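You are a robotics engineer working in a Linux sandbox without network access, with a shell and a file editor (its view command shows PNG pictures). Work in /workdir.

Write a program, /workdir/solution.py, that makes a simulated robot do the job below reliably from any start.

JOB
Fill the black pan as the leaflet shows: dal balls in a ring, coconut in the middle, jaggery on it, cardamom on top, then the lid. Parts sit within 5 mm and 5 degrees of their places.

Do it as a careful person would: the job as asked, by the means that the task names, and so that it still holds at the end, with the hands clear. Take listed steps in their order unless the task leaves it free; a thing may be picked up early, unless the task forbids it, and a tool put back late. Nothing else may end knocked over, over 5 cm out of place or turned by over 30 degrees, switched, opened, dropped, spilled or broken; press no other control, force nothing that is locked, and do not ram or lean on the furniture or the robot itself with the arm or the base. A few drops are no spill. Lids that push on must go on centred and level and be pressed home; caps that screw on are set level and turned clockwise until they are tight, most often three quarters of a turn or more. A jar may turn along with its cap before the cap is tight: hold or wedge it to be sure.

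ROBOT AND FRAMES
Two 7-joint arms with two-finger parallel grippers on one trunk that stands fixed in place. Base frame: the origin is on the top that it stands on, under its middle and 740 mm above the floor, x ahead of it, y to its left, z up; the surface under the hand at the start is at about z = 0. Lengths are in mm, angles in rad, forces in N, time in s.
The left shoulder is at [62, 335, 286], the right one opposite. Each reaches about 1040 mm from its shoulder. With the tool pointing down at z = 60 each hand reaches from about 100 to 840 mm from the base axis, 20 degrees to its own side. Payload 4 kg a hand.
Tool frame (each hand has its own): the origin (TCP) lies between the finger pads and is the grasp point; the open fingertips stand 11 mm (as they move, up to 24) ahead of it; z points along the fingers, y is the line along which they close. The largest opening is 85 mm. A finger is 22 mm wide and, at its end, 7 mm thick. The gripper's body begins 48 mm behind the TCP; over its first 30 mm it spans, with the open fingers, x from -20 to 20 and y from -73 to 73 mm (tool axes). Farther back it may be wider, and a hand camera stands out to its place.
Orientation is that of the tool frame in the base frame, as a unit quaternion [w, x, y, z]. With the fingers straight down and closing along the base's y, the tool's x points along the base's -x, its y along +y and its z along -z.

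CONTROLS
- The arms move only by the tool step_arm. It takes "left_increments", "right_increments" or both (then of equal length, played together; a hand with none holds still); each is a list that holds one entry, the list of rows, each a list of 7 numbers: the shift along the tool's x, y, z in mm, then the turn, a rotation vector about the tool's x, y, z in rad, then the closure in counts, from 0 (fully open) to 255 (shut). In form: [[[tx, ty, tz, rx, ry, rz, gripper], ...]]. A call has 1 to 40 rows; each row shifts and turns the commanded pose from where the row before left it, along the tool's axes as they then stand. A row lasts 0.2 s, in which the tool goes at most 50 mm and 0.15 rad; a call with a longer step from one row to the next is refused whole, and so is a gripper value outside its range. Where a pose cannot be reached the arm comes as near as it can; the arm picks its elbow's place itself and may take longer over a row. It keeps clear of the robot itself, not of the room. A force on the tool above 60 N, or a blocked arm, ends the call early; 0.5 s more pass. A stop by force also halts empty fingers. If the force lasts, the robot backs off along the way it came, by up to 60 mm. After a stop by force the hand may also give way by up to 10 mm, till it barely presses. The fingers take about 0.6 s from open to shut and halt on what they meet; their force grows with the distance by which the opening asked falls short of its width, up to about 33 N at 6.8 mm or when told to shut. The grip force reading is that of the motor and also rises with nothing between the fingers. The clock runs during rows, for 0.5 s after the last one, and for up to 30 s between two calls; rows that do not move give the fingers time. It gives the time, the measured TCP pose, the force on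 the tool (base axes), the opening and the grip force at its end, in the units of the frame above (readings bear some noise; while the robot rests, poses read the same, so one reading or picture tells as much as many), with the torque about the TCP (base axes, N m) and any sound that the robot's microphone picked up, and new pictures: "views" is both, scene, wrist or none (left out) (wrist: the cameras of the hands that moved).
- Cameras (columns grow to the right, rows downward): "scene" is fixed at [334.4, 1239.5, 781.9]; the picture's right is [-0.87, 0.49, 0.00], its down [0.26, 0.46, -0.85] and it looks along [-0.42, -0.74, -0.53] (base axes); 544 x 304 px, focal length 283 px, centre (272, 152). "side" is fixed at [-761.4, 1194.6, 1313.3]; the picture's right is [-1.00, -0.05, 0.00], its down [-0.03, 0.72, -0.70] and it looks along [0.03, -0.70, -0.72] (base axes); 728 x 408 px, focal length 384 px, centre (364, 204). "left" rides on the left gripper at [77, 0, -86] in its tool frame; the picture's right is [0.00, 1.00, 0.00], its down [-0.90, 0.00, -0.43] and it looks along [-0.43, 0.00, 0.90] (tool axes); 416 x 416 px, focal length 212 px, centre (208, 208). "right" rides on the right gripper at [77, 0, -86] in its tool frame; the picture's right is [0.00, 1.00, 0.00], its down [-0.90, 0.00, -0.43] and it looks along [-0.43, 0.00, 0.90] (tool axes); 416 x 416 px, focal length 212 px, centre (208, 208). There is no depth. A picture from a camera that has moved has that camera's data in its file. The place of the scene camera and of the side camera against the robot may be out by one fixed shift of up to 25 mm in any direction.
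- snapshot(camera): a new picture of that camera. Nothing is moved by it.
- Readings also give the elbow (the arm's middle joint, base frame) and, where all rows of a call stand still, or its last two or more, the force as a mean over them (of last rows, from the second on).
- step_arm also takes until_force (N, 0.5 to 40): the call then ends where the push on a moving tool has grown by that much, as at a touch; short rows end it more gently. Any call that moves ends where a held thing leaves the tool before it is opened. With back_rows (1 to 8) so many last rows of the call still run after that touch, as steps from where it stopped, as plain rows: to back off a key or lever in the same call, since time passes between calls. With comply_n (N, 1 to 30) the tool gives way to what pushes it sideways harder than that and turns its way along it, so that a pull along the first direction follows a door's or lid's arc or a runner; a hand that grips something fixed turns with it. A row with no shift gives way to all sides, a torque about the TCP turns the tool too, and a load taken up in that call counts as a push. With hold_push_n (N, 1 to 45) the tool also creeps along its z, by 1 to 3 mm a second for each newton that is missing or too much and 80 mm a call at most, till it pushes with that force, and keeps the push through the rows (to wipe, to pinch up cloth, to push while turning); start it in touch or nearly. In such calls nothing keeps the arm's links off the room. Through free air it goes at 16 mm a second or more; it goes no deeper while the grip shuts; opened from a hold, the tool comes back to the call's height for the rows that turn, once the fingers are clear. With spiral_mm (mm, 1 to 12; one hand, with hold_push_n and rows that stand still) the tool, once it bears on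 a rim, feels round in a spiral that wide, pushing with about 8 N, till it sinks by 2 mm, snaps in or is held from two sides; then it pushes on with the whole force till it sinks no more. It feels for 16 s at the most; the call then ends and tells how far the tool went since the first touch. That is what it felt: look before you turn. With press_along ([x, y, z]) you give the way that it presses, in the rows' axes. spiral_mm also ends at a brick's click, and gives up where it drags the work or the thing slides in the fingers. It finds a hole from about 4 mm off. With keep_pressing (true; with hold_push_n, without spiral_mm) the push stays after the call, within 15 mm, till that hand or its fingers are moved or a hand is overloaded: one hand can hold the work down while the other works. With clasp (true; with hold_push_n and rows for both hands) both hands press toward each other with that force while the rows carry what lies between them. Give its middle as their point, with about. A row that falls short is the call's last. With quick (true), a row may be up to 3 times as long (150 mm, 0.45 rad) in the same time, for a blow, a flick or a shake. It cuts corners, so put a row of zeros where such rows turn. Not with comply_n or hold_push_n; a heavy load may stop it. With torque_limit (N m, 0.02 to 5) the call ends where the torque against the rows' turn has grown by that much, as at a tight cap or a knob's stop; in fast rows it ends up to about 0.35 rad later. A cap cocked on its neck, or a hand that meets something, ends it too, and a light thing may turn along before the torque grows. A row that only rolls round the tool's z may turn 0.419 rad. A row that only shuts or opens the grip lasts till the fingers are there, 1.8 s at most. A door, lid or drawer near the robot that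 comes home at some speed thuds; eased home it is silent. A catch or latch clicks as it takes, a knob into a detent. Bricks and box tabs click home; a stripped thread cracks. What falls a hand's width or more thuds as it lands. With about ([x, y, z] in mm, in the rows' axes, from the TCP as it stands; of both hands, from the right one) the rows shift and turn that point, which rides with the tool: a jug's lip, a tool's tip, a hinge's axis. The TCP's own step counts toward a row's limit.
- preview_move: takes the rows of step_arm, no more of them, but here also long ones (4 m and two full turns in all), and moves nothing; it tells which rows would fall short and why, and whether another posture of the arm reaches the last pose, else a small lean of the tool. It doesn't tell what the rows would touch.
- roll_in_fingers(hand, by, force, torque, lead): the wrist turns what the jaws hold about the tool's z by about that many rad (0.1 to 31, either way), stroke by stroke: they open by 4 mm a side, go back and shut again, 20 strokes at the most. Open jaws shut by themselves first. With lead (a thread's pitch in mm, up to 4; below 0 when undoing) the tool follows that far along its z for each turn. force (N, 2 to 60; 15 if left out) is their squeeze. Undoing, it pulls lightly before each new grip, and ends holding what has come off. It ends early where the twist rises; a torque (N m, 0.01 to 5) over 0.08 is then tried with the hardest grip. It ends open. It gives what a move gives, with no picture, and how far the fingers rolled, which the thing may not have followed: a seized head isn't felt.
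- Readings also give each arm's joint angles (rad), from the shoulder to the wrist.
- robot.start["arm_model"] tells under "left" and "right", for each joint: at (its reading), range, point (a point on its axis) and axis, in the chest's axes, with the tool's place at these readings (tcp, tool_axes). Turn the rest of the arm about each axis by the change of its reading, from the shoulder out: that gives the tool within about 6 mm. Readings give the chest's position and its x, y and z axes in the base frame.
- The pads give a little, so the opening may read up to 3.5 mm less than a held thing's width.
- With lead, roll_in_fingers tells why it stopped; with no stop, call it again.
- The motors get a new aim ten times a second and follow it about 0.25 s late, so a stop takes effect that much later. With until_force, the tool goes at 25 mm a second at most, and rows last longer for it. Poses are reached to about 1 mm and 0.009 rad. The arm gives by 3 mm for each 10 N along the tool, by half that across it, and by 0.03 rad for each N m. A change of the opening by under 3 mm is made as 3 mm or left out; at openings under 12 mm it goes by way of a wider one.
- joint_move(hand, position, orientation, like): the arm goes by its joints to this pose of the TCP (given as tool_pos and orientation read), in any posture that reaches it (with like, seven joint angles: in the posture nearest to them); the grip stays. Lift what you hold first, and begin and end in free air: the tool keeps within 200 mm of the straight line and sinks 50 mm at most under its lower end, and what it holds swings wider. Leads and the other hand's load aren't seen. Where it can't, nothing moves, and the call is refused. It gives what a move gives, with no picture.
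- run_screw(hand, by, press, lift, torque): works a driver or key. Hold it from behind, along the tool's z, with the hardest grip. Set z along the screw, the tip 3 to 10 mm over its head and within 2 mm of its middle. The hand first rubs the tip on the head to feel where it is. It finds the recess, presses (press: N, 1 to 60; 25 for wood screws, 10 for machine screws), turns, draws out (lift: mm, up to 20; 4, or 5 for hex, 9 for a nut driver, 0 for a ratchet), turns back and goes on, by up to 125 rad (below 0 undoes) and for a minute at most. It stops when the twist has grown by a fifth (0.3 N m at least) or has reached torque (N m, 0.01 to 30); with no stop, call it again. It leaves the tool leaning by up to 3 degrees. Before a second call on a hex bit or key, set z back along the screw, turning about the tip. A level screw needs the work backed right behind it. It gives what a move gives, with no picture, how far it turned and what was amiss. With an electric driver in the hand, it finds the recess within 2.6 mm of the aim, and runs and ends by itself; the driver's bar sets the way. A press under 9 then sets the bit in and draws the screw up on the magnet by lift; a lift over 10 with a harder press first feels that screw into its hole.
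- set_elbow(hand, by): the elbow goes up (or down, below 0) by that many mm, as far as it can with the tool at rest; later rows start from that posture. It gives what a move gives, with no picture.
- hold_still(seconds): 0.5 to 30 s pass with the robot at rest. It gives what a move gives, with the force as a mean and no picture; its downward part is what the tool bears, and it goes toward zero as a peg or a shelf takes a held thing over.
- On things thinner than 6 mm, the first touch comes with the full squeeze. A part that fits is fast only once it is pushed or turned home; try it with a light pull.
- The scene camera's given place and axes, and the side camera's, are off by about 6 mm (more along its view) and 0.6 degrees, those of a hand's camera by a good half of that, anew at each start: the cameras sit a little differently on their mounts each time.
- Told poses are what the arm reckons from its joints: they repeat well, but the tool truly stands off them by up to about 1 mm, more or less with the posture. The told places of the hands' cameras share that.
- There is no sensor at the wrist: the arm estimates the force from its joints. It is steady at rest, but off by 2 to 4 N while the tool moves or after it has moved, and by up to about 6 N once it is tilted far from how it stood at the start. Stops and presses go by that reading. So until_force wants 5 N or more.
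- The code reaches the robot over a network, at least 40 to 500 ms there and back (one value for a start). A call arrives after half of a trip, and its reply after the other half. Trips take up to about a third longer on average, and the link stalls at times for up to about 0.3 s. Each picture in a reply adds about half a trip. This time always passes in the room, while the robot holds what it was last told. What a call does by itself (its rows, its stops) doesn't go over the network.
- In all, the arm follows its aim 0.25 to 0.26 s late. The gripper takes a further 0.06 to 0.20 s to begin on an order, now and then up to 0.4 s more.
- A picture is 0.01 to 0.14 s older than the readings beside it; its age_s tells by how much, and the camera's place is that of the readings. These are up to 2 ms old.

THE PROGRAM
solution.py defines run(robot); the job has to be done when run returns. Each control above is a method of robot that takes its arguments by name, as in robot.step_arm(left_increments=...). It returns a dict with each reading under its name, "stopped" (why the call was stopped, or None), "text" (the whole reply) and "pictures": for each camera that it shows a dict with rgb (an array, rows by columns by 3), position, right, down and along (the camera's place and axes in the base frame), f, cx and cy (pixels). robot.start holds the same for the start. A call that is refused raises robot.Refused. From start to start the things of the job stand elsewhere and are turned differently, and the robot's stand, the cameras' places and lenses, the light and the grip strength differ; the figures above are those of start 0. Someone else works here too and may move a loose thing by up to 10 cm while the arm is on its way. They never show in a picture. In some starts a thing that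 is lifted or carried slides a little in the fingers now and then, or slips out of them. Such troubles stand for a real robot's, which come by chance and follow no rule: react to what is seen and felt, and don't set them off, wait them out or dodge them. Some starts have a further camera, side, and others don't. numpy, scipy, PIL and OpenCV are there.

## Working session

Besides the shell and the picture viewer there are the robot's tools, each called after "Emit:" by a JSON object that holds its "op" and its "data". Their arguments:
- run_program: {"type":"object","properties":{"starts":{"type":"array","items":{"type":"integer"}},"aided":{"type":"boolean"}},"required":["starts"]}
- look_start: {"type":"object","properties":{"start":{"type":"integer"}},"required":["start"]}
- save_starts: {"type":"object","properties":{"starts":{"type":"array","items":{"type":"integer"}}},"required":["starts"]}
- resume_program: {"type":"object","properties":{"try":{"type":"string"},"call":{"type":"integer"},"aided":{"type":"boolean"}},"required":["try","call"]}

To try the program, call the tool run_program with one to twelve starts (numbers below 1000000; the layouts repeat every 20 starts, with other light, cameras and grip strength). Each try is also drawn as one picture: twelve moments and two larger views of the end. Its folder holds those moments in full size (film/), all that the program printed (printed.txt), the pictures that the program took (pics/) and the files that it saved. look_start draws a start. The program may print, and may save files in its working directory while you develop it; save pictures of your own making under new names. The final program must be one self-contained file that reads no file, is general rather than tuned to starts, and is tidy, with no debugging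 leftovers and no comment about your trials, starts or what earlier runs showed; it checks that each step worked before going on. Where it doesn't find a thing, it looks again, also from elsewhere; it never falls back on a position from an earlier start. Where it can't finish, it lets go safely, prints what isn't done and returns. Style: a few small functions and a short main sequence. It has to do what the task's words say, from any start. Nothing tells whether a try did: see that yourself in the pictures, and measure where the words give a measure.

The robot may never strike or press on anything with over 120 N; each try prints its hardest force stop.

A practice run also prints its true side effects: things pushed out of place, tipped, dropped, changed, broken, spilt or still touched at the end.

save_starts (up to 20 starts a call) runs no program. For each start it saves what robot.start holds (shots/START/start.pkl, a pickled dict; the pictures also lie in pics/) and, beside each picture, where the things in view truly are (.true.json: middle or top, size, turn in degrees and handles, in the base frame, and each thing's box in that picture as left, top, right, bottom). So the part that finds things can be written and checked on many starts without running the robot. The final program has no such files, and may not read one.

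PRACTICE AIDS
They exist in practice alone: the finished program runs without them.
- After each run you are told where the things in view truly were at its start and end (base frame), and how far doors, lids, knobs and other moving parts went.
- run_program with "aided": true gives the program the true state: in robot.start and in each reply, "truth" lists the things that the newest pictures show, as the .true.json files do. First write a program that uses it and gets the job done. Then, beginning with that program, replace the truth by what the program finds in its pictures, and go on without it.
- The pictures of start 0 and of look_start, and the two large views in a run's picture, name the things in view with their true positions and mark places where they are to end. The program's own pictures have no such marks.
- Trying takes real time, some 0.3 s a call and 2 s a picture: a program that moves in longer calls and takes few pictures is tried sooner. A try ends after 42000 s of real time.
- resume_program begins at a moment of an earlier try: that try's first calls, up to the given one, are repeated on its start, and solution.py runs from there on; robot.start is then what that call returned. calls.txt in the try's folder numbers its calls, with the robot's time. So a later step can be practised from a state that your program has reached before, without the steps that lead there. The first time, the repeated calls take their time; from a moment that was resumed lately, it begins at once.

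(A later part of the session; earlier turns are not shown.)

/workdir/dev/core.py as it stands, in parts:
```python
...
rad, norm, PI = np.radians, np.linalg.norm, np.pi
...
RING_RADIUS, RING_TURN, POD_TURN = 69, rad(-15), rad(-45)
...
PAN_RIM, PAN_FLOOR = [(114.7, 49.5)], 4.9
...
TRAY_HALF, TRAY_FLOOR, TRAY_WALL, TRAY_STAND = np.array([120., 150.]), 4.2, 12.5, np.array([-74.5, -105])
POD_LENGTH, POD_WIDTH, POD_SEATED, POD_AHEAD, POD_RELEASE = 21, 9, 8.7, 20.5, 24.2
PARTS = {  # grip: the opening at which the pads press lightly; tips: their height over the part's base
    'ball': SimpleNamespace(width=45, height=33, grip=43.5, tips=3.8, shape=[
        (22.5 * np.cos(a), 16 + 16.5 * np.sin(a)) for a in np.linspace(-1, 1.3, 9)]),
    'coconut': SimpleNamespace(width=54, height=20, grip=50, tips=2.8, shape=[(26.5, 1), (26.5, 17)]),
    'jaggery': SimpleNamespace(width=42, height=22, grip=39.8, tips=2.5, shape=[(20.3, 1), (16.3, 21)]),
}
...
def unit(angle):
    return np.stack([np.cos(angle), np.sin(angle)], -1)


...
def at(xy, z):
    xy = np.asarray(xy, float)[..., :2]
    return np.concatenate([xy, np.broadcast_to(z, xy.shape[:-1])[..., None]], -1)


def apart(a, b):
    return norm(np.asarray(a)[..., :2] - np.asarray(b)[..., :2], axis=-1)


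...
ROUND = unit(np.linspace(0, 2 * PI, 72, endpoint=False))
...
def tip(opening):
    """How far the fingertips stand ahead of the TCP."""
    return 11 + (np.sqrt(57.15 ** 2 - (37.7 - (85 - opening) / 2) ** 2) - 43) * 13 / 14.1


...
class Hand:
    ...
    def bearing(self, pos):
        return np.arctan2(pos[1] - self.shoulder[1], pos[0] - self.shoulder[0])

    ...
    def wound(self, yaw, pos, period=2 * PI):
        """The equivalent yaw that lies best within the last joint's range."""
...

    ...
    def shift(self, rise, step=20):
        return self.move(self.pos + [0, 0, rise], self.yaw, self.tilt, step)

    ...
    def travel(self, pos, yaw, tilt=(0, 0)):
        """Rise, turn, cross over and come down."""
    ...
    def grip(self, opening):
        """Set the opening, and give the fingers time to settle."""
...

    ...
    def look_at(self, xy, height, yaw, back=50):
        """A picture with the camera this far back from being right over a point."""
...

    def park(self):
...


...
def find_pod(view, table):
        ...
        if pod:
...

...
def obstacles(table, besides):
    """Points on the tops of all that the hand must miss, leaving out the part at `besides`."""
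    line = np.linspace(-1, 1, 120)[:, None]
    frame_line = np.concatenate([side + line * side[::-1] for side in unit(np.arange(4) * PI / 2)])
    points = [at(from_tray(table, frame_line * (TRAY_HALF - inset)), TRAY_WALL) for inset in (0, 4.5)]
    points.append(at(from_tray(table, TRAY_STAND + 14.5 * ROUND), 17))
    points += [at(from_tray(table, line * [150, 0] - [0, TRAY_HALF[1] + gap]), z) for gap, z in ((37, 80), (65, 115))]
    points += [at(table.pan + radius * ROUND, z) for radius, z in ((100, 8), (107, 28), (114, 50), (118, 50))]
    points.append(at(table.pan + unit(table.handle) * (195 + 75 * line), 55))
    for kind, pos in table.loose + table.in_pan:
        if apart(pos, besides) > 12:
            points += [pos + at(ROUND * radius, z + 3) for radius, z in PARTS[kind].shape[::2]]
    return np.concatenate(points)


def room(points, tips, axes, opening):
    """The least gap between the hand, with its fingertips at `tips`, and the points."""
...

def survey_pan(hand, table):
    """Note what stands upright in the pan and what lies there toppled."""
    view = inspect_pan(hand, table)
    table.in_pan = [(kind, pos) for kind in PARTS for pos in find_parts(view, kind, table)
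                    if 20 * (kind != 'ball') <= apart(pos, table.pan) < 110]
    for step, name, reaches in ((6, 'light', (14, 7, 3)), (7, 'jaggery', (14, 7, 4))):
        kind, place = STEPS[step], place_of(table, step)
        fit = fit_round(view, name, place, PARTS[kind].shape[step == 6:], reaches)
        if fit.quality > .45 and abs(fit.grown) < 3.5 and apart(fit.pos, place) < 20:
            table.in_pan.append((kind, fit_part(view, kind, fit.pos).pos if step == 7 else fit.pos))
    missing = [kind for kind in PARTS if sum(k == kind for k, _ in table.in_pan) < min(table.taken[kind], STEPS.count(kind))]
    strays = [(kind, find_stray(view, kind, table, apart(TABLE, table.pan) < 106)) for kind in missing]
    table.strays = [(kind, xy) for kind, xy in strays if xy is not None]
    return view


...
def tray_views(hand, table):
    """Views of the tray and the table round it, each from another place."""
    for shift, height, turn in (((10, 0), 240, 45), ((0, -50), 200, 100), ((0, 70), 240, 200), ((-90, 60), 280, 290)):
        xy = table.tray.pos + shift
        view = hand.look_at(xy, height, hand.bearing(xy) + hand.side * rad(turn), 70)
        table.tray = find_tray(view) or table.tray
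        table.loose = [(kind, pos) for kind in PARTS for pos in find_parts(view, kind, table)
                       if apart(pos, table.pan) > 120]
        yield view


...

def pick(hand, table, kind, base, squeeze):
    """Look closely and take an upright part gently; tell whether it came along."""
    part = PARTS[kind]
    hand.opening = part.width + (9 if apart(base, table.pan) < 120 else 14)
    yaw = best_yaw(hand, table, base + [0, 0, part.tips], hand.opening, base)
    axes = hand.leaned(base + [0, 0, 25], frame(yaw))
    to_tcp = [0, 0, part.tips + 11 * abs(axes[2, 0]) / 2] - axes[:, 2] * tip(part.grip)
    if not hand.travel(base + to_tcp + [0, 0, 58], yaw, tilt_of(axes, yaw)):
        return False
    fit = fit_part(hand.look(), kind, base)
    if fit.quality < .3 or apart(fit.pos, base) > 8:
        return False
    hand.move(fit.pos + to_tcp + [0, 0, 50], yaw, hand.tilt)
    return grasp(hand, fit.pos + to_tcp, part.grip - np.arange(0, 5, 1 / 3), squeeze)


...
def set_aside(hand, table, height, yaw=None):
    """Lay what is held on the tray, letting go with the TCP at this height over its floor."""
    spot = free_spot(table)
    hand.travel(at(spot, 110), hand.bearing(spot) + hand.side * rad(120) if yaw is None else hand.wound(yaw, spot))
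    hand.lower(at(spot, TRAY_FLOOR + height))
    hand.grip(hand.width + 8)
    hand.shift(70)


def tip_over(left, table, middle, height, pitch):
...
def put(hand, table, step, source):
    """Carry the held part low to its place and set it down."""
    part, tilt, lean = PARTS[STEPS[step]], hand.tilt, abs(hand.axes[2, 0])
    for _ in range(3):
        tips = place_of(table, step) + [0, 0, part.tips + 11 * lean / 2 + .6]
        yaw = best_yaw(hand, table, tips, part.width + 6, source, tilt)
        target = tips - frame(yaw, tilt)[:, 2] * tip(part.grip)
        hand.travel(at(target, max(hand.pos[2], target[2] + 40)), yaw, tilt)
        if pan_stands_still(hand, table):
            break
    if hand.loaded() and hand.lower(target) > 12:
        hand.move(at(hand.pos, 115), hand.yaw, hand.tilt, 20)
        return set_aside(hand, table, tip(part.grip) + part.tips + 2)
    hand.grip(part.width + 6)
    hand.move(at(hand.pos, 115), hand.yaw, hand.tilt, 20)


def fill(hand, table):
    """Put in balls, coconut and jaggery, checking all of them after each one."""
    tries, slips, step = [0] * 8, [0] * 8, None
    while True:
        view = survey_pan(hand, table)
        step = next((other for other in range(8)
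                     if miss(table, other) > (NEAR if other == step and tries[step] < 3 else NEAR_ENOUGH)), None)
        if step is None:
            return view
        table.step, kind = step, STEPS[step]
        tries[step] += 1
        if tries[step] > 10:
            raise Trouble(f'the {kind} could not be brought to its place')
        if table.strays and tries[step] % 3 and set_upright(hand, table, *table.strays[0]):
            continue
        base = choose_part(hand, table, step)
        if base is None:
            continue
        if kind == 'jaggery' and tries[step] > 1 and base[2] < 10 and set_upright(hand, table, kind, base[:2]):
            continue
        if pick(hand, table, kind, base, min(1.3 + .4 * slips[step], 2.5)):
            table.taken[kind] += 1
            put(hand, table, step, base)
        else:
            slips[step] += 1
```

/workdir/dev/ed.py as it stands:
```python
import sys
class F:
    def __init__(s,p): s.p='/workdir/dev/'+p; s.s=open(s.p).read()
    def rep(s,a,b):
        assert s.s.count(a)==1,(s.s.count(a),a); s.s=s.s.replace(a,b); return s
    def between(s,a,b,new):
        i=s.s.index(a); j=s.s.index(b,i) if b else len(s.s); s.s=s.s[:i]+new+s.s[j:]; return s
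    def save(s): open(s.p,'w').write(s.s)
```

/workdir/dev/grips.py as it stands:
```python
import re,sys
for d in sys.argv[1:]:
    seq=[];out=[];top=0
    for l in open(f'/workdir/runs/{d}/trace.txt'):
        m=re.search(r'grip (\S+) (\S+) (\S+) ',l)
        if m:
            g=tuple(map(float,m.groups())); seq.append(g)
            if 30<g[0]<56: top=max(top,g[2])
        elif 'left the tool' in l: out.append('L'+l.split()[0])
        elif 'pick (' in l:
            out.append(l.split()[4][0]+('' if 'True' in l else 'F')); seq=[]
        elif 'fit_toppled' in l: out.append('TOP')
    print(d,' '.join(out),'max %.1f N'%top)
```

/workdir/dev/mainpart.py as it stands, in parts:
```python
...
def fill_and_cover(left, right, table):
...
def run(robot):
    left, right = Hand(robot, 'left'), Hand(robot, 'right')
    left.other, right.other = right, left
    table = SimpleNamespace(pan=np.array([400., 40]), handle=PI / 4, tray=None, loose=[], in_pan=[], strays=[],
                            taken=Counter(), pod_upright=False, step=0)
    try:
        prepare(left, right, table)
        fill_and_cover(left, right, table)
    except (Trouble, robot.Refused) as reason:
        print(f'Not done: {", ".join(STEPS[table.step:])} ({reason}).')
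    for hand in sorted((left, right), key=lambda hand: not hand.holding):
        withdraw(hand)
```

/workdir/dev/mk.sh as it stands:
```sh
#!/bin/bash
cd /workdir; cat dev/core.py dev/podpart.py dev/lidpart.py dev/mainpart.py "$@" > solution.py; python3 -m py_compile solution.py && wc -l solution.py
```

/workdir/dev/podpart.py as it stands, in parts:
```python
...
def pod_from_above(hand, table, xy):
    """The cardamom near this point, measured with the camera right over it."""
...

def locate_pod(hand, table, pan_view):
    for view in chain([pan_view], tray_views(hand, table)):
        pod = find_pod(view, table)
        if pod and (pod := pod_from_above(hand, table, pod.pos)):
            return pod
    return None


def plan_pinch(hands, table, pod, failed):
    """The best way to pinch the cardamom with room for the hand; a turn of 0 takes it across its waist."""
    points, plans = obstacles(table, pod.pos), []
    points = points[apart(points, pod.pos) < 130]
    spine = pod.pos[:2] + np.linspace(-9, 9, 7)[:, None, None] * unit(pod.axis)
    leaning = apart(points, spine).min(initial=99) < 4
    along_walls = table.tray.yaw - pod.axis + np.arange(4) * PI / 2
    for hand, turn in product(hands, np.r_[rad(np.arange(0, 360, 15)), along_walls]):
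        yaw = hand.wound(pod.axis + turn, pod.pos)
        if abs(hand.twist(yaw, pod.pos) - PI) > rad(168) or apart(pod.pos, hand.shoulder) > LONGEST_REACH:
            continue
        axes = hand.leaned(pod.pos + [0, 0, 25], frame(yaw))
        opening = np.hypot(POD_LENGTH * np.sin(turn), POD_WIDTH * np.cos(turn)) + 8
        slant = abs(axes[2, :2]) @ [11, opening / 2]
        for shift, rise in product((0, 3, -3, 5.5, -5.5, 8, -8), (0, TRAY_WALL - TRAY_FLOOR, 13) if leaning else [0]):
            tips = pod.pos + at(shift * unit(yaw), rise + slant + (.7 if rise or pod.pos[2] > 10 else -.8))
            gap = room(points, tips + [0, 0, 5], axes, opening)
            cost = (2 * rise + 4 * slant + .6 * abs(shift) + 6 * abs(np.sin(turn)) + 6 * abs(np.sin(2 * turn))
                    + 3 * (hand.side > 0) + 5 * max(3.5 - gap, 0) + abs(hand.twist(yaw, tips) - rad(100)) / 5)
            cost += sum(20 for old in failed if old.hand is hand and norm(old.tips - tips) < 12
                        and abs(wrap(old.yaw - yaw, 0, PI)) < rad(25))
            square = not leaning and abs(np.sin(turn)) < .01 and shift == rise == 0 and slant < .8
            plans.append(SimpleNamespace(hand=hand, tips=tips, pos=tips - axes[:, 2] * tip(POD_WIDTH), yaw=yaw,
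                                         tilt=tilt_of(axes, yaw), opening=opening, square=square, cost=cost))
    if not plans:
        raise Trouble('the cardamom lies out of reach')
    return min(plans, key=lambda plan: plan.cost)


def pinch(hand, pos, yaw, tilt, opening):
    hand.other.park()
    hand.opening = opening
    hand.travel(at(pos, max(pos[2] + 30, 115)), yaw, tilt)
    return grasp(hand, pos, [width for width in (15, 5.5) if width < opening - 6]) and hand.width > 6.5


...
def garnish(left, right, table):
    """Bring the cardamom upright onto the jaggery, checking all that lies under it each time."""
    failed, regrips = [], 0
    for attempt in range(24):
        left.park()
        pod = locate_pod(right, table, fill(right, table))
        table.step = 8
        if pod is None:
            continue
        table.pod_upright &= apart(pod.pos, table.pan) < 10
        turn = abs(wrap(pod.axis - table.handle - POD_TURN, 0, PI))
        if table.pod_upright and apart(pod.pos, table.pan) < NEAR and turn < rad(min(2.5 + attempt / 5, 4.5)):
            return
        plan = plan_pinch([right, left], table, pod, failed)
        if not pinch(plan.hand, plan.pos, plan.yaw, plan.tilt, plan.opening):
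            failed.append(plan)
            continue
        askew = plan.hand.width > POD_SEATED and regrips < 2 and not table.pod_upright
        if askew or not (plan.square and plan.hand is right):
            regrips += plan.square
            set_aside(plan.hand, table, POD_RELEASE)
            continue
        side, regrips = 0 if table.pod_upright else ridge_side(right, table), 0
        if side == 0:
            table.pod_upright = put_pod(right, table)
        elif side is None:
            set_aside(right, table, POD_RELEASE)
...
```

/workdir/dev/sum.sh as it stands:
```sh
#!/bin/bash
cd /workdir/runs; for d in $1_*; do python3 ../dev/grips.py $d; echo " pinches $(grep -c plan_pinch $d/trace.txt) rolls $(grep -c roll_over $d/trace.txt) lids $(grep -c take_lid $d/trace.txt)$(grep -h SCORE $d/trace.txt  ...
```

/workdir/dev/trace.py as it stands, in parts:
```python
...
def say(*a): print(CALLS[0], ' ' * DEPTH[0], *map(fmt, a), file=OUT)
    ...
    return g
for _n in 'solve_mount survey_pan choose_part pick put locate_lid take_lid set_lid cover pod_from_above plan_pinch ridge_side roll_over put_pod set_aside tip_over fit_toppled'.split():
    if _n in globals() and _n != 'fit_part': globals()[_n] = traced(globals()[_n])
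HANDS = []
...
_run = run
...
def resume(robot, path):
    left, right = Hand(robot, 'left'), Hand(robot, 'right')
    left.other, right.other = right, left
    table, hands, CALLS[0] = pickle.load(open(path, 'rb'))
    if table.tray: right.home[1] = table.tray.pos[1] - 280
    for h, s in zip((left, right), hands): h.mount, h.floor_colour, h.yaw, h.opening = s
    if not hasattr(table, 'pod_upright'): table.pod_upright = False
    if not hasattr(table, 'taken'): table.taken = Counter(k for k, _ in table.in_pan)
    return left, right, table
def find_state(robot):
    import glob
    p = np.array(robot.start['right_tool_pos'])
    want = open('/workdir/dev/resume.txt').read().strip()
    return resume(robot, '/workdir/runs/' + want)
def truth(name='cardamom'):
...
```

```bash
cd /workdir && dev/sum.sh 041
```

```text
041_start12 b b b b b b c L213 c j max 2.7 N
 pinches 1 rolls 0 lids 1 balls 0.7 0.8 1.8 3.0 1.8 1.4 | coc 1.8 | jag 0.3 | car 1.3 y0 | lid 1.5 y0
041_start41 b L91 L94 b b L144 L147 b L169 b b c j max 2.1 N
 pinches 3 rolls 0 lids 1 balls 3.1 2.2 1.9 1.5 2.0 2.3 | coc 2.0 | jag 2.2 | car 2.2 y0 | lid 1.4 y0
041_start42 b L85 b L114 b b b b L213 cF c j max 2.3 N
 pinches 2 rolls 0 lids 1 balls 1.2 0.7 2.3 0.8 2.3 2.0 | coc 1.7 | jag 1.7 | car 0.7 y0 | lid 0.7 y0
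041_start43 b b b b b b c j max 2.5 N
 pinches 2 rolls 0 lids 1 balls 0.8 0.8 1.3 1.2 0.8 1.5 | coc 0.3 | jag 1.2 | car 1.2 y1 | lid 1.2 y1
041_start44 b b b L139 b b b c j max 1.7 N
 pinches 3 rolls 0 lids 1 balls 1.7 0.0 0.6 0.6 0.0 1.7 | coc 1.4 | jag 1.0 | car 2.0 y0 | lid 2.8 y0
041_start47 b b b b b b c j max 2.5 N
 pinches 3 rolls 0 lids 1 balls 0.8 1.7 2.3 1.9 1.3 2.0 | coc 2.9 | jag 2.1 | car 3.5 y0 | lid 1.7 y0
041_start50 b b b b b b c j max 1.8 N
 pinches 3 rolls 1 lids 1 balls 1.7 1.4 1.9 1.7 1.0 0.9 | coc 1.0 | jag 2.2 | car 2.0 y0 | lid 1.0 y0
041_start53 b b b b b b b c L253 j L499 L587 max 5.2 N
 pinches 5 rolls 2 lids 2 balls 2.0 1.4 3.5 1.8 2.0 2.3 | coc 2.2 | jag 1.0 | car 1.4 y-1 | lid 1.4 y-2
041_start54 b L107 b L131 L134 L137 b b b b c L252 j max 2.5 N
 pinches 3 rolls 1 lids 1 balls 2.3 1.4 0.6 2.6 2.2 0.6 | coc 1.0 | jag 2.2 | car 2.0 y1 | lid 2.2 y0
041_start57 b b b b b b b c j max 2.3 N
 pinches 2 rolls 0 lids 1 balls 0.7 2.2 0.6 0.9 0.6 1.6 | coc 1.5 | jag 1.5 | car 1.9 y0 | lid 1.9 y0
```

```bash
cd /workdir && for s in 41 54 42; do echo "== $s"; grep -E -B3 -A2 "left the tool" runs/041_start$s/trace.txt | grep -v "^--\|choose_part\| pan \|elbow" | sed 's/(right hand): the held thing left the tool.*/LEFT/; s/ j3.*//' | cut -c1-70 | head -36; done; echo; grep -E -B4 -A6 "^(499|587) " runs/041_start53/trace.txt | cut -c1-130
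```

```text
== 41
76  put (R T 0 [431.9 -58.6   4.2]) -> None
91   STOP 5 LEFT
92   grip 43.50 44.50 0.80 [357.7 -60.5  28.7] -43
93   grip 53.50 53.30 0.10 [357.8 -60.7  28.8] -43
94   STOP 6 LEFT
95   grip 43.17 43.90 1.90 [357.8 -60.6  29.3] -43
97  pick (R T ball [357.4 -59.1   4.2] 1.30) -> True
131  put (R T 2 [282.5 -59.    4.2]) -> None
144   STOP 6 LEFT
145   grip 43.50 44.50 0.60 [ 283.6 -133.9   29.8] -24
146   grip 53.50 53.30 0.00 [ 283.6 -133.9   29.8] -24
147   STOP 4 LEFT
148   grip 43.17 43.90 1.50 [ 283.6 -133.9   30.3] -24
150  pick (R T ball [ 282.3 -133.7    4.2] 1.30) -> True
155  put (R T 3 [ 282.3 -133.7    4.2]) -> None
169   STOP 5 LEFT
170   grip 43.50 43.90 2.00 [ 357.  -135.2   28.9] -32
172  pick (R T ball [ 357.6 -133.8    4.2] 1.30) -> True
== 54
93  put (R T 0 [ 283.7 -160.1    4.2]) -> None
107   STOP 6 LEFT
108   grip 43.50 43.90 2.50 [ 434.4 -159.    29.2] -1
110  pick (R T ball [ 433.7 -159.7    4.2] 1.30) -> True
118  put (R T 1 [ 433.7 -159.7    4.2]) -> None
131   STOP 4 LEFT
132   grip 43.50 44.40 0.50 [ 360.  -160.2   30.1] -45
133   grip 53.50 53.10 0.00 [ 360.  -160.2   30. ] -45
134   STOP 4 LEFT
135   grip 43.17 43.90 0.80 [ 359.9 -160.    30.9] -45
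136   grip 53.17 52.90 0.10 [ 359.9 -160.    30.9] -45
137   STOP 6 LEFT
138   grip 42.83 43.70 1.50 [ 359.9 -159.9   31.3] -45
140  pick (R T ball [ 358.6 -160.3    4.2] 1.30) -> True
249   grip 49.47 49.70 0.10 [ 338.3 -312.6   29.3] -61
250   grip 39.13 40.00 0.10 [ 338.3 -312.6   29.3] -61
251   grip 49.13 48.80 0.00 [ 338.3 -312.6   29.3] -61
252   STOP 6 LEFT
253   grip 38.80 38.90 1.90 [ 338.2 -312.6   29.4] -61
255  pick (R T jaggery [ 337.4 -312.9    4.2] 1.30) -> True
== 42
71  put (R T 0 [ 432.7 -158.2    4.2]) -> None
85   STOP 5 LEFT
86   grip 43.50 44.50 1.10 [ 283.9 -157.3   30.1] 2
87   grip 53.50 53.20 0.10 [ 283.9 -157.3   30. ] 2
100  put (R T 1 [ 283.9 -158.4    4.2]) -> None
114   STOP 6 LEFT
115   grip 43.50 44.50 0.30 [ 360.  -159.4   28.8] -45
116   grip 53.50 53.20 0.00 [ 360.  -159.4   28.8] -45
211   grip 50.00 50.40 1.50 [ 425.3 -332.9   27.8] -45
213   STOP 4 LEFT
217   grip 68 67.60 0.00 [ 425.1 -332.6   92.2] -45
217  pick (R T coconut [ 423.8 -331.9    4.2] 1.30) -> False

481  plan_pinch () -> <hand=R tips=[ 392.3 -446.     3.4] pos=[ 392.3 -446.    27.4] yaw=-2.65 tilt=[0. 0.] opening=17.00 square=T
486  grip 5.50 8.10 29.40 [ 392.5 -445.5   28.3] -152 j3 -0.03
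495   elbow l -0.56 -0.27
497   elbow l -0.64 -0.25
499   STOP 2 (right hand): the held thing left the tool; the commanded pose is no
500   elbow l -0.37 -0.26
502      held ([413.0, -178.0, 4.0], 177.0, 0)
507   elbow l 0.36 0.36
509   elbow r -0.36 -0.17
510  ridge_side (R T) -> None
512   elbow r 0.40 0.40
--
571     truth ([279.0, -18.0, 51.0], -91.0, 0)
574  elbow r 0.43 0.43
581   locate_lid (L T [278.8 271.4]) -> <pos=[371.5 251.2  11.4] tilt=[-0.  0.] quality=0.82>
586    grip 0 35.70 41.40 [373.1 250.3  67.6] 34 j3 -0.02
587    STOP 4 (left hand): the held thing left the tool; the commanded pose is now
589   take_lid (L T <pos=[371.5 251.2  11.4] tilt=[-0.  0.] quality=0.82>) -> False
590   grip 70 69.90 0.10 [373.4 250.  145.4] 34 j3 -0.04
598   locate_lid (L T [371.5 251.2  11.4]) -> <pos=[363.7 266.7  11.6] tilt=[ 0. -0.] quality=0.91>
603    grip 0 35.70 40.40 [363.8 267.8  67.7] 35 j3 -0.03
605   take_lid (L T <pos=[363.7 266.7  11.6] tilt=[ 0. -0.] quality=0.91>) -> True
611   set_lid (L T None) -> None
```

```bash
cd /workdir && cat > /tmp/e.py <<'EOF'
import sys; sys.path.insert(0,'/workdir/dev')
from ed import F
f=F('core.py')
f.rep("""    return np.concatenate(points)


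def room""","""    if table.pod and apart(table.pod.pos, besides) > 12:
        points.append(table.pod.pos + at(ROUND * POD_LENGTH / 2, POD_WIDTH))
    return np.concatenate(points)


def room""")
f.rep("""    table.strays = [(kind, xy) for kind, xy in strays if xy is not None]
    return view
""","""    table.strays = [(kind, xy) for kind, xy in strays if xy is not None]
    table.pod = find_pod(view, table)
""")
f.rep("""                       if apart(pos, table.pan) > 120]
        yield view""","""                       if apart(pos, table.pan) > 120]
        table.pod = find_pod(view, table)
        yield view""")
f.rep("""        view = survey_pan(hand, table)
        step = next""","""        survey_pan(hand, table)
        step = next""")
f.rep("""        if step is None:
            return view
""","""        if step is None:
            return
""")
f.rep("def pick(hand, table, kind, base, squeeze):","def pick(hand, table, kind, base, slips=0):")
f.rep("part.grip - np.arange(0, 5, 1 / 3), squeeze)","part.grip - np.arange(0, 4, 1 / 3), min(1.3 + .4 * slips, 2.5))")
f.rep("if pick(hand, table, kind, base, min(1.3 + .4 * slips[step], 2.5)):","if pick(hand, table, kind, base, slips[step]):")
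f.rep("""    hand.grip(hand.width + 8)
    hand.shift(70)
""","""    hand.grip(hand.width + 8)
    hand.shift(70)
    return at(spot, TRAY_FLOOR)
""")
f.save()
f=F('podpart.py')
f.between("def locate_pod(","def plan_pinch",'''def locate_pod(hand, table):
    """The cardamom: where it was just seen, else on or near the tray, else hidden behind a ball."""
    pod = table.pod and pod_from_above(hand, table, table.pod.pos)
    pan_views = (hand.look_at(table.pan, 130, hand.bearing(table.pan) - rad(turn), 130) for turn in (30, 100, 170, 240, 310))
    views = chain(tray_views(hand, table), pan_views)
    while not pod and (view := next(views, None)):
        pod = find_pod(view, table)
        pod = pod and (pod_from_above(hand, table, pod.pos) or pod)
    return pod


''')
f.rep("opening=opening, square=square, cost=cost))","opening=opening, square=square, gap=gap, cost=cost))")
f.rep("def pinch(hand,",'''def make_room(hand, table, pod):
    """Take out the ball that is nearest to a cardamom on the pan's floor; give the cardamom's place after that."""
    table.pod = pod
    ball = min((pos for kind, pos in table.in_pan if kind == 'ball'), key=lambda pos: apart(pos, pod.pos))
    if pick(hand, table, 'ball', ball):
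        table.loose.append(('ball', set_aside(hand, table, tip(PARTS['ball'].grip) + PARTS['ball'].tips)))
    survey_pan(hand, table)
    return pod_from_above(hand, table, pod.pos) or pod


def pinch(hand,''')
f.rep("""        pod = locate_pod(right, table, fill(right, table))
        table.step = 8
""","""        fill(right, table)
        table.step, pod = 8, locate_pod(right, table)
""")
f.rep("""        plan = plan_pinch([right, left], table, pod, failed)
""","""        for _ in range(3):
            if pod.pos[2] == PAN_FLOOR and plan_pinch([right, left], table, pod, failed).gap < 1.5:
                pod = make_room(right, table, pod)
        plan = plan_pinch([right, left], table, pod, failed)
""")
f.rep("if askew or not (plan.square and plan.hand is right):","if askew or not (plan.square and plan.hand is right) or len(table.in_pan) < 8:")
f.save()
f=F('mainpart.py')
f.rep("pod_upright=False","pod=None, pod_upright=False")
f.save()
f=F('trace.py')
f.rep("locate_lid take_lid","make_room locate_pod locate_lid take_lid")
f.rep("    if not hasattr(table, 'taken')","    if not hasattr(table, 'pod'): table.pod = None\n    if not hasattr(table, 'taken')")
f.save()
EOF
python3 /tmp/e.py; cat > dev/tail_n.py <<'EOF'


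def dev_run(robot):
    left, right, table = find_state(robot)
    table.pod_upright = True
    drops = [(38, 0), (66, 25), (88, 10), (20, 200)]
    real = globals()['put_pod']
    def dropping(hand, table):
        if drops:
            r, a = drops.pop(0)
            xy = table.pan + r * unit(table.handle + RING_TURN + rad(a + 120))
            hand.travel(at(xy, 100), hand.wound(table.handle + POD_TURN, xy, PI))
            hand.grip(20); say('DROPPED', r, a, str(truth()))
            return False
        return real(hand, table)
    globals()['put_pod'] = dropping
    fill_and_cover(left, right, table)
    left.park()
EOF
dev/mk.sh dev/trace.py dev/tail_n.py
```

```text
1249 solution.py
```

Emit:
{"op": "resume_program", "data": {"try": "038_start15", "call": 315, "aided": true}}

```text
start 15: the program ran to its end; ended at 1533 s after 528 calls; force stops 0; side effects: none; picture: runs/042_start15/film.png
truly, at the start (base frame, mm): black puran pan middle [404.0, 90.0, 25.0], turned -91.0 degrees; dal ball middle [283.0, -160.0, 21.0], turned 90.0 degrees; dal ball middle [283.0, -235.0, 21.0], turned 140.0 degrees; dal ball middle [358.0, -160.0, 21.0], turned -170.0 degrees; dal ball middle [358.0, -235.0, 21.0], turned -120.0 degrees; dal ball middle [433.0, -160.0, 21.0], turned -70.0 degrees; dal ball middle [433.0, -235.0, 21.0], turned -20.0 degrees; coconut cake middle [423.0, -335.0, 14.0], turned 90.0 degrees; jaggery block middle [336.0, -312.0, 15.0], turned 90.0 degrees; large cardamom middle [341.0, -385.0, 8.0], turned 83.0 degrees; glass lid middle [364.0, 346.0, 34.0], turned -91.0 degrees; ingredient tray middle [358.0, -260.0, 9.0], turned -90.0 degrees; puran leaflet middle [641.0, -79.0, 133.0], turned -91.0 degrees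; orange t-shirt middle [378.0, -568.0, 36.0], its own corners (two of the hem, then the upper outer ends) [[373.0, -489.0, 5.0], [381.0, -561.0, 5.0], [279.0, -617.0, 5.0], [454.0, -513.0, 5.0]], the middle of its top edge [355.0, -652.0, 9.0], 21% lying open; washing basket middle [368.0, -565.0, 40.0], turned -180.0 degrees
truly, at the end (base frame, mm): black puran pan middle [404.0, 90.0, 25.0], turned -91.0 degrees; dal ball middle [428.0, 88.0, 22.0], turned 112.0 degrees; dal ball middle [308.0, 23.0, 22.0], turned -158.0 degrees; dal ball middle [371.0, 125.0, 22.0], turned 146.0 degrees; dal ball middle [368.0, -15.0, 22.0], turned -161.0 degrees; dal ball middle [308.0, 92.0, 22.0], turned -168.0 degrees; dal ball middle [427.0, 20.0, 22.0], turned -37.0 degrees; coconut cake middle [367.0, 55.0, 15.0], turned 149.0 degrees; jaggery block middle [367.0, 54.0, 36.0], turned 138.0 degrees; glass lid middle [369.0, 55.0, 76.0], turned -88.0 degrees; orange t-shirt middle [378.0, -568.0, 36.0], its own corners (two of the hem, then the upper outer ends) [[373.0, -489.0, 5.0], [381.0, -561.0, 5.0], [279.0, -617.0, 5.0], [454.0, -513.0, 5.0]], the middle of its top edge [355.0, -652.0, 9.0], 21% lying open; washing basket middle [368.0, -565.0, 40.0], turned -180.0 degrees; red napkin middle [393.0, 579.0, 15.0], its own corners [[360.0, 550.0, 1.0], [303.0, 609.0, 7.0], [362.0, 640.0, 3.0], [485.0, 483.0, 1.0]], 33% lying open; ingredient tray middle [358.0, -260.0, 9.0], turned -90.0 degrees
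```

```bash
cd /workdir && grep -E "DROPPED|make_room|plan_pinch|pick \(|put_pod|ridge_side|set_aside|roll_over|SCORE|STOP|short|locate_pod" runs/042_start15/trace.txt | sed 's/the force on the tool changed by as much as was asked//; s/ pos=\[[^]]*\] yaw/ yaw/; s/ tilt=\[0. 0.\]//' | cut -c1-135
```

```text
320  locate_pod (R T) -> <pos=[372.1  53.8  46.9] axis=-0.02>
320  plan_pinch () -> <hand=R tips=[372.1  53.8  47.6] yaw=-0.02 opening=17.00 square=True gap=26.23 cost=0.17>
329  DROPPED 38 0 ([332.0, 75.0, 9.0], -90.0, 0)
335  locate_pod (R T) -> <pos=[335.8  74.5   4.9] axis=0.08>
335  plan_pinch () -> <hand=R tips=[340.7  72.2   4.1] yaw=-0.45 opening=21.08 square=False gap=0.20 cost=28.06>
343   pick (R T ball [310.9  88.7   4.9]) -> True
348   set_aside (R T 25.48) -> [ 399.5 -154.5    4.2]
355  make_room (R T <pos=[335.8  74.5   4.9] axis=0.08>) -> <pos=[334.3  74.8   4.9] axis=0.00>
355  plan_pinch () -> <hand=R tips=[326.3  74.7   4.1] yaw=0.00 opening=17.00 square=False gap=4.24 cost=4.95>
355  plan_pinch () -> <hand=R tips=[326.3  74.7   4.1] yaw=0.00 opening=17.00 square=False gap=4.24 cost=4.95>
355  plan_pinch () -> <hand=R tips=[326.3  74.7   4.1] yaw=0.00 opening=17.00 square=False gap=4.24 cost=4.95>
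368  set_aside (R T 24.20) -> [ 349.2 -207.1    4.2]
387  pick (R T ball [ 401.  -154.1    4.2] 0) -> True
398  locate_pod (R T) -> <pos=[ 350.7 -214.6    4.2] axis=1.45>
398  plan_pinch () -> <hand=R tips=[ 350.7 -214.6    3.4] yaw=-1.69 opening=17.00 square=True gap=32.80 cost=0.06>
425  ridge_side (R T) -> 0
429  DROPPED 66 25 ([302.0, 62.0, 9.0], -93.0, 0)
435  locate_pod (R T) -> <pos=[304.3  61.2   4.9] axis=-0.03>
435  plan_pinch () -> <hand=R tips=[304.3  55.7   4.1] yaw=-1.57 opening=28.99 square=False gap=1.14 cost=21.56>
445   pick (R T ball [309.4  92.    4.9]) -> True
450   set_aside (R T 25.48) -> [ 349.1 -206.9    4.2]
456  make_room (R T <pos=[304.3  61.2   4.9] axis=-0.03>) -> <pos=[304.3  61.3   4.9] axis=-0.04>
456  plan_pinch () -> <hand=R tips=[304.3  61.3   4.1] yaw=-1.61 opening=29.00 square=False gap=7.24 cost=6.18>
456  plan_pinch () -> <hand=R tips=[304.3  61.3   4.1] yaw=-1.61 opening=29.00 square=False gap=7.24 cost=6.18>
456  plan_pinch () -> <hand=R tips=[304.3  61.3   4.1] yaw=-1.61 opening=29.00 square=False gap=7.24 cost=6.18>
469  set_aside (R T 24.20) -> [ 378.9 -261.9    4.2]
485  pick (R T ball [ 349.8 -205.9    4.2] 0) -> True
497  locate_pod (R T) -> <pos=[ 380.4 -261.1    4.2] axis=-0.31>
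497  plan_pinch () -> <hand=R tips=[ 380.4 -261.1    3.4] yaw=-0.31 opening=17.00 square=True gap=15.26 cost=0.24>
501  STOP 18 (right hand): 
523  ridge_side (R T) -> 0
527  DROPPED 88 10 ([280.0, 76.0, 8.0], -51.0, 112)
533  locate_pod (R T) -> <pos=[280.7  74.5   4.9] axis=0.60>
533  plan_pinch () -> <hand=R tips=[280.7  74.5  13.9] yaw=0.34 opening=18.25 square=False gap=-0.06 cost=39.17>
543   pick (R T ball [311.7  89.7   4.9]) -> True
550   set_aside (R T 25.48) -> [ 399.4 -153.9    4.2]
557  make_room (R T <pos=[280.7  74.5   4.9] axis=0.60>) -> <pos=[281.   74.8   4.9] axis=0.59>
557  plan_pinch () -> <hand=R tips=[288.8  73.3   4.1] yaw=-0.20 opening=24.16 square=False gap=3.60 cost=15.14>
557  plan_pinch () -> <hand=R tips=[288.8  73.3   4.1] yaw=-0.20 opening=24.16 square=False gap=3.60 cost=15.14>
557  plan_pinch () -> <hand=R tips=[288.8  73.3   4.1] yaw=-0.20 opening=24.16 square=False gap=3.60 cost=15.14>
572  set_aside (R T 24.20) -> [ 378.9 -261.8    4.2]
591  pick (R T ball [ 400.7 -153.7    4.2] 0) -> True
602  locate_pod (R T) -> <pos=[ 382.9 -262.1    4.2] axis=1.25>
602  plan_pinch () -> <hand=R tips=[ 382.9 -262.1    3.4] yaw=-1.90 opening=17.00 square=True gap=49.30 cost=0.07>
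628  ridge_side (R T) -> 1.00
634   set_aside (R T 24.20 1.28) -> [ 349.1 -206.9    4.2]
658  roll_over (R T 1.00) -> None
673  locate_pod (R T) -> <pos=[ 398.9 -349.1    4.2] axis=0.47>
673  plan_pinch () -> <hand=R tips=[ 398.9 -349.1    3.4] yaw=-2.67 opening=17.00 square=True gap=29.50 cost=0.17>
699  ridge_side (R T) -> 0
703  DROPPED 20 200 ([421.0, 49.0, 9.0], 99.0, 0)
709  locate_pod (R T) -> <pos=[423.   48.3   4.9] axis=0.14>
709  plan_pinch () -> <hand=R tips=[422.6  51.3   4.1] yaw=-1.43 opening=29.00 square=False gap=-0.01 cost=25.45>
717   pick (R T ball [429.   18.6   4.9]) -> True
722   set_aside (R T 25.48) -> [ 399.2 -153.7    4.2]
729  make_room (R T <pos=[423.   48.3   4.9] axis=0.14>) -> <pos=[422.4  47.9   4.9] axis=0.15>
729  plan_pinch () -> <hand=R tips=[422.4  47.9   4.1] yaw=-1.42 opening=29.00 square=False gap=4.50 cost=6.10>
729  plan_pinch () -> <hand=R tips=[422.4  47.9   4.1] yaw=-1.42 opening=29.00 square=False gap=4.50 cost=6.10>
729  plan_pinch () -> <hand=R tips=[422.4  47.9   4.1] yaw=-1.42 opening=29.00 square=False gap=4.50 cost=6.10>
742  set_aside (R T 24.20) -> [ 349.  -206.5    4.2]
758  pick (R T ball [ 399.6 -154.     4.2] 0) -> True
769  locate_pod (R T) -> <pos=[ 350.3 -204.5    4.2] axis=-0.13>
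769  plan_pinch () -> <hand=R tips=[ 350.3 -204.5    3.4] yaw=-0.13 opening=17.00 square=True gap=19.53 cost=0.24>
797  ridge_side (R T) -> 0
804  put_pod (R T) -> True
810  locate_pod (R T) -> <pos=[370.   52.9  46.9] axis=-0.02>
831    STOP 5 (left hand): ; 
832    STOP 1 (left hand): ; 
832    short L [368.5  55.6 113.4] [ 0.3 -0.2  2.5] {'until_force': 6}
SCORE balls 1.3 1.5 1.5 0.8 1.8 0.5 z22 t0 | coc 1.5 z15 t0 | jag 2.1 z36 t0 | car 1.7 z51 t0 y0 | lid 0.9 z76 t0 y3
```

```bash
cd /workdir && cat > dev/tail_o.py <<'EOF'


def dev_run(robot):
    rng = np.random.default_rng(int(abs(robot.start['pictures']['left']['rgb'].astype(int).sum())) % 100000)
    real = robot.step_arm; left_drops = [7]
    def step_arm(**k):
        for h in HANDS:
            key = h.name + '_increments'
            if key in k and h.holding and left_drops[0] and 'until_force' not in k:
                rows = k[key][0]
                if len(rows) >= 3 and np.abs(np.array(rows)[:, :3]).sum() > 30 and rng.random() < .03 * len(rows):
                    i = int(rng.integers(len(rows) - 2)); left_drops[0] -= 1
                    wide = round(255 * (1 - min(h.width + 14, 85) / 85.3))
                    for r in rows[i:]: r[6] = wide
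                    rows += [[0.] * 6 + [wide]] * min(2, 40 - len(rows))
                    say('FORCED DROP', h, h.width, i, len(rows), h.pos)
                    r = real(**k)
                    return real(**{key: [[[0.] * 6 + [round(255 * (1 - h.opening / 85.3))]] * 4]})
        return real(**k)
    robot.step_arm = step_arm
    _run(robot)
EOF
dev/mk.sh dev/trace.py dev/tail_o.py
```

```text
1252 solution.py
```

Emit:
{"op": "run_program", "data": {"starts": [60,64,68,71], "aided": true}}

```text
start 60: the program ran to its end; ended at 399 s after 206 calls; force stops 0; side effects: none; picture: runs/043_start60/film.png
truly, at the start (base frame, mm): black puran pan middle [403.0, 67.0, 25.0], turned -90.0 degrees; dal ball middle [274.0, -159.0, 21.0], turned 88.0 degrees; dal ball middle [272.0, -234.0, 21.0], turned 138.0 degrees; dal ball middle [349.0, -161.0, 21.0], turned -172.0 degrees; dal ball middle [347.0, -236.0, 21.0], turned -122.0 degrees; dal ball middle [424.0, -164.0, 21.0], turned -72.0 degrees; dal ball middle [422.0, -239.0, 21.0], turned -22.0 degrees; coconut cake middle [408.0, -339.0, 14.0], turned 88.0 degrees; jaggery block middle [322.0, -313.0, 15.0], turned 88.0 degrees; glass lid middle [357.0, 322.0, 34.0], turned -90.0 degrees; orange t-shirt middle [378.0, -568.0, 36.0], its own corners (two of the hem, then the upper outer ends) [[373.0, -489.0, 5.0], [381.0, -561.0, 5.0], [279.0, -617.0, 5.0], [454.0, -513.0, 5.0]], the middle of its top edge [355.0, -652.0, 9.0], 21% lying open; puran leaflet middle [644.0, -96.0, 133.0], turned -90.0 degrees; ingredient tray middle [346.0, -261.0, 9.0], turned -92.0 degrees; washing basket middle [368.0, -565.0, 40.0], turned -180.0 degrees
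truly, at the end (base frame, mm): black puran pan middle [403.0, 67.0, 25.0], turned -90.0 degrees; dal ball middle [307.0, -96.0, 21.0], turned 102.0 degrees; dal ball middle [272.0, -234.0, 21.0], turned 138.0 degrees; dal ball middle [349.0, -161.0, 21.0], turned -172.0 degrees; dal ball middle [347.0, -236.0, 21.0], turned -122.0 degrees; dal ball middle [424.0, -164.0, 21.0], turned -72.0 degrees; dal ball middle [422.0, -239.0, 21.0], turned -22.0 degrees; coconut cake middle [408.0, -339.0, 14.0], turned 88.0 degrees; jaggery block middle [322.0, -313.0, 15.0], turned 88.0 degrees; large cardamom middle [269.0, -332.0, 8.0], turned 67.0 degrees; glass lid middle [357.0, 322.0, 34.0], turned -90.0 degrees; orange t-shirt middle [378.0, -568.0, 36.0], its own corners (two of the hem, then the upper outer ends) [[373.0, -489.0, 5.0], [381.0, -561.0, 5.0], [279.0, -617.0, 5.0], [454.0, -513.0, 5.0]], the middle of its top edge [355.0, -652.0, 9.0], 21% lying open; washing basket middle [368.0, -565.0, 40.0], turned -180.0 degrees; red napkin middle [393.0, 579.0, 15.0], its own corners [[360.0, 550.0, 1.0], [303.0, 609.0, 7.0], [362.0, 640.0, 3.0], [485.0, 483.0, 1.0]], 33% lying open; ingredient tray middle [346.0, -261.0, 9.0], turned -92.0 degrees
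Not done: ball, ball, ball, ball, ball, ball, coconut, jaggery, cardamom, lid (the ball could not be brought to its place).

start 64: the program ran to its end; ended at 743 s after 406 calls; force stops 0; side effects: none; picture: runs/043_start64/film.png
truly, at the start (base frame, mm): black puran pan middle [358.0, 113.0, 25.0], turned -90.0 degrees; dal ball middle [226.0, -115.0, 21.0], turned 90.0 degrees; dal ball middle [225.0, -190.0, 21.0], turned 140.0 degrees; dal ball middle [301.0, -115.0, 21.0], turned -170.0 degrees; dal ball middle [300.0, -190.0, 21.0], turned -120.0 degrees; dal ball middle [376.0, -116.0, 21.0], turned -70.0 degrees; dal ball middle [375.0, -191.0, 21.0], turned -20.0 degrees; coconut cake middle [364.0, -291.0, 14.0], turned 90.0 degrees; jaggery block middle [278.0, -267.0, 15.0], turned 90.0 degrees; large cardamom middle [324.0, -372.0, 9.0], turned 2.0 degrees; glass lid middle [315.0, 368.0, 34.0], turned -90.0 degrees; puran leaflet middle [596.0, -54.0, 133.0], turned -90.0 degrees; ingredient tray middle [300.0, -215.0, 9.0], turned -90.0 degrees; orange t-shirt middle [327.0, -518.0, 36.0], its own corners (two of the hem, then the upper outer ends) [[323.0, -439.0, 5.0], [331.0, -511.0, 5.0], [229.0, -567.0, 5.0], [404.0, -463.0, 5.0]], the middle of its top edge [305.0, -602.0, 9.0], 21% lying open; washing basket middle [318.0, -515.0, 40.0], turned 180.0 degrees
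truly, at the end (base frame, mm): black puran pan middle [358.0, 113.0, 25.0], turned -90.0 degrees; dal ball middle [382.0, 113.0, 22.0], turned 120.0 degrees; dal ball middle [262.0, 44.0, 22.0], turned 161.0 degrees; dal ball middle [322.0, 148.0, 22.0], turned 149.0 degrees; dal ball middle [323.0, 9.0, 22.0], turned -168.0 degrees; dal ball middle [263.0, 112.0, 22.0], turned -99.0 degrees; dal ball middle [380.0, 44.0, 22.0], turned -15.0 degrees; coconut cake middle [321.0, 77.0, 15.0], turned 140.0 degrees; jaggery block middle [320.0, 79.0, 36.0], turned 91.0 degrees; glass lid middle [324.0, 76.0, 76.0], turned -90.0 degrees; orange t-shirt middle [327.0, -518.0, 36.0], its own corners (two of the hem, then the upper outer ends) [[323.0, -439.0, 5.0], [331.0, -511.0, 5.0], [229.0, -567.0, 5.0], [404.0, -463.0, 5.0]], the middle of its top edge [305.0, -602.0, 9.0], 21% lying open; washing basket middle [318.0, -515.0, 40.0], turned 180.0 degrees; red napkin middle [343.0, 629.0, 15.0], its own corners [[310.0, 599.0, 1.0], [253.0, 659.0, 7.0], [312.0, 690.0, 3.0], [435.0, 533.0, 1.0]], 33% lying open; ingredient tray middle [300.0, -215.0, 9.0], turned -91.0 degrees

start 68: the program ran to its end; ended at 1503 s after 667 calls; force stops 0; side effects: none; picture: runs/043_start68/film.png
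truly, at the start (base frame, mm): black puran pan middle [411.0, 118.0, 25.0], turned -92.0 degrees; dal ball middle [286.0, -121.0, 21.0], turned 89.0 degrees; dal ball middle [284.0, -196.0, 21.0], turned 139.0 degrees; dal ball middle [361.0, -123.0, 21.0], turned -171.0 degrees; dal ball middle [359.0, -198.0, 21.0], turned -121.0 degrees; dal ball middle [436.0, -125.0, 21.0], turned -71.0 degrees; dal ball middle [434.0, -200.0, 21.0], turned -21.0 degrees; coconut cake middle [422.0, -299.0, 14.0], turned 89.0 degrees; jaggery block middle [336.0, -275.0, 15.0], turned 89.0 degrees; glass lid middle [373.0, 374.0, 34.0], turned -92.0 degrees; orange t-shirt middle [378.0, -518.0, 36.0], its own corners (two of the hem, then the upper outer ends) [[373.0, -439.0, 5.0], [381.0, -511.0, 5.0], [279.0, -567.0, 5.0], [454.0, -463.0, 5.0]], the middle of its top edge [355.0, -602.0, 9.0], 21% lying open; washing basket middle [368.0, -515.0, 40.0], turned -180.0 degrees; ingredient tray middle [359.0, -223.0, 9.0], turned -91.0 degrees; puran leaflet middle [647.0, -53.0, 133.0], turned -92.0 degrees
truly, at the end (base frame, mm): black puran pan middle [411.0, 118.0, 25.0], turned -91.0 degrees; dal ball middle [436.0, 116.0, 22.0], turned 117.0 degrees; dal ball middle [314.0, 50.0, 22.0], turned -122.0 degrees; dal ball middle [376.0, 155.0, 22.0], turned 151.0 degrees; dal ball middle [374.0, 16.0, 22.0], turned 119.0 degrees; dal ball middle [317.0, 118.0, 22.0], turned -59.0 degrees; dal ball middle [434.0, 49.0, 22.0], turned -16.0 degrees; coconut cake middle [376.0, 85.0, 15.0], turned 140.0 degrees; jaggery block middle [376.0, 84.0, 36.0], turned 130.0 degrees; glass lid middle [376.0, 81.0, 76.0], turned -91.0 degrees; orange t-shirt middle [378.0, -518.0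, 36.0], its own corners (two of the hem, then the upper outer ends) [[373.0, -439.0, 5.0], [381.0, -511.0, 5.0], [279.0, -567.0, 5.0], [454.0, -463.0, 5.0]], the middle of its top edge [355.0, -602.0, 9.0], 21% lying open; washing basket middle [368.0, -515.0, 40.0], turned -180.0 degrees; red napkin middle [393.0, 629.0, 15.0], its own corners [[360.0, 600.0, 1.0], [303.0, 659.0, 7.0], [362.0, 690.0, 3.0], [485.0, 533.0, 1.0]], 33% lying open; ingredient tray middle [361.0, -222.0, 9.0], turned -91.0 degrees

start 71: the program ran to its end; ended at 747 s after 426 calls; force stops 0; side effects: none; picture: runs/043_start71/film.png
truly, at the start (base frame, mm): black puran pan middle [356.0, 151.0, 25.0], turned -93.0 degrees; dal ball middle [214.0, -114.0, 21.0], turned 96.0 degrees; dal ball middle [222.0, -189.0, 21.0], turned 146.0 degrees; dal ball middle [289.0, -107.0, 21.0], turned -164.0 degrees; dal ball middle [297.0, -181.0, 21.0], turned -114.0 degrees; dal ball middle [364.0, -99.0, 21.0], turned -64.0 degrees; dal ball middle [371.0, -174.0, 21.0], turned -14.0 degrees; coconut cake middle [371.0, -274.0, 14.0], turned 96.0 degrees; jaggery block middle [282.0, -260.0, 15.0], turned 96.0 degrees; large cardamom middle [400.0, -322.0, 8.0], turned 94.0 degrees; glass lid middle [323.0, 408.0, 34.0], turned -93.0 degrees; puran leaflet middle [588.0, -24.0, 133.0], turned -93.0 degrees; ingredient tray middle [299.0, -206.0, 9.0], turned -84.0 degrees; orange t-shirt middle [328.0, -518.0, 36.0], its own corners (two of the hem, then the upper outer ends) [[323.0, -439.0, 5.0], [331.0, -511.0, 5.0], [229.0, -567.0, 5.0], [404.0, -463.0, 5.0]], the middle of its top edge [305.0, -602.0, 9.0], 21% lying open; washing basket middle [318.0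, -515.0, 40.0], turned -180.0 degrees
truly, at the end (base frame, mm): black puran pan middle [356.0, 151.0, 25.0], turned -93.0 degrees; dal ball middle [261.0, 156.0, 22.0], turned 58.0 degrees; dal ball middle [378.0, 82.0, 22.0], turned 98.0 degrees; dal ball middle [324.0, 189.0, 22.0], turned 174.0 degrees; dal ball middle [318.0, 51.0, 22.0], turned -169.0 degrees; dal ball middle [380.0, 148.0, 22.0], turned -32.0 degrees; dal ball middle [257.0, 86.0, 22.0], turned 26.0 degrees; coconut cake middle [319.0, 118.0, 15.0], turned 105.0 degrees; jaggery block middle [317.0, 117.0, 36.0], turned 139.0 degrees; glass lid middle [322.0, 117.0, 76.0], turned -92.0 degrees; orange t-shirt middle [328.0, -518.0, 36.0], its own corners (two of the hem, then the upper outer ends) [[323.0, -439.0, 5.0], [331.0, -511.0, 5.0], [229.0, -567.0, 5.0], [404.0, -463.0, 5.0]], the middle of its top edge [305.0, -602.0, 9.0], 21% lying open; washing basket middle [318.0, -515.0, 40.0], turned -180.0 degrees; red napkin middle [343.0, 629.0, 15.0], its own corners [[310.0, 600.0, 1.0], [253.0, 659.0, 7.0], [312.0, 690.0, 3.0], [435.0, 533.0, 1.0]], 33% lying open; ingredient tray middle [299.0, -209.0, 9.0], turned -84.0 degrees
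```

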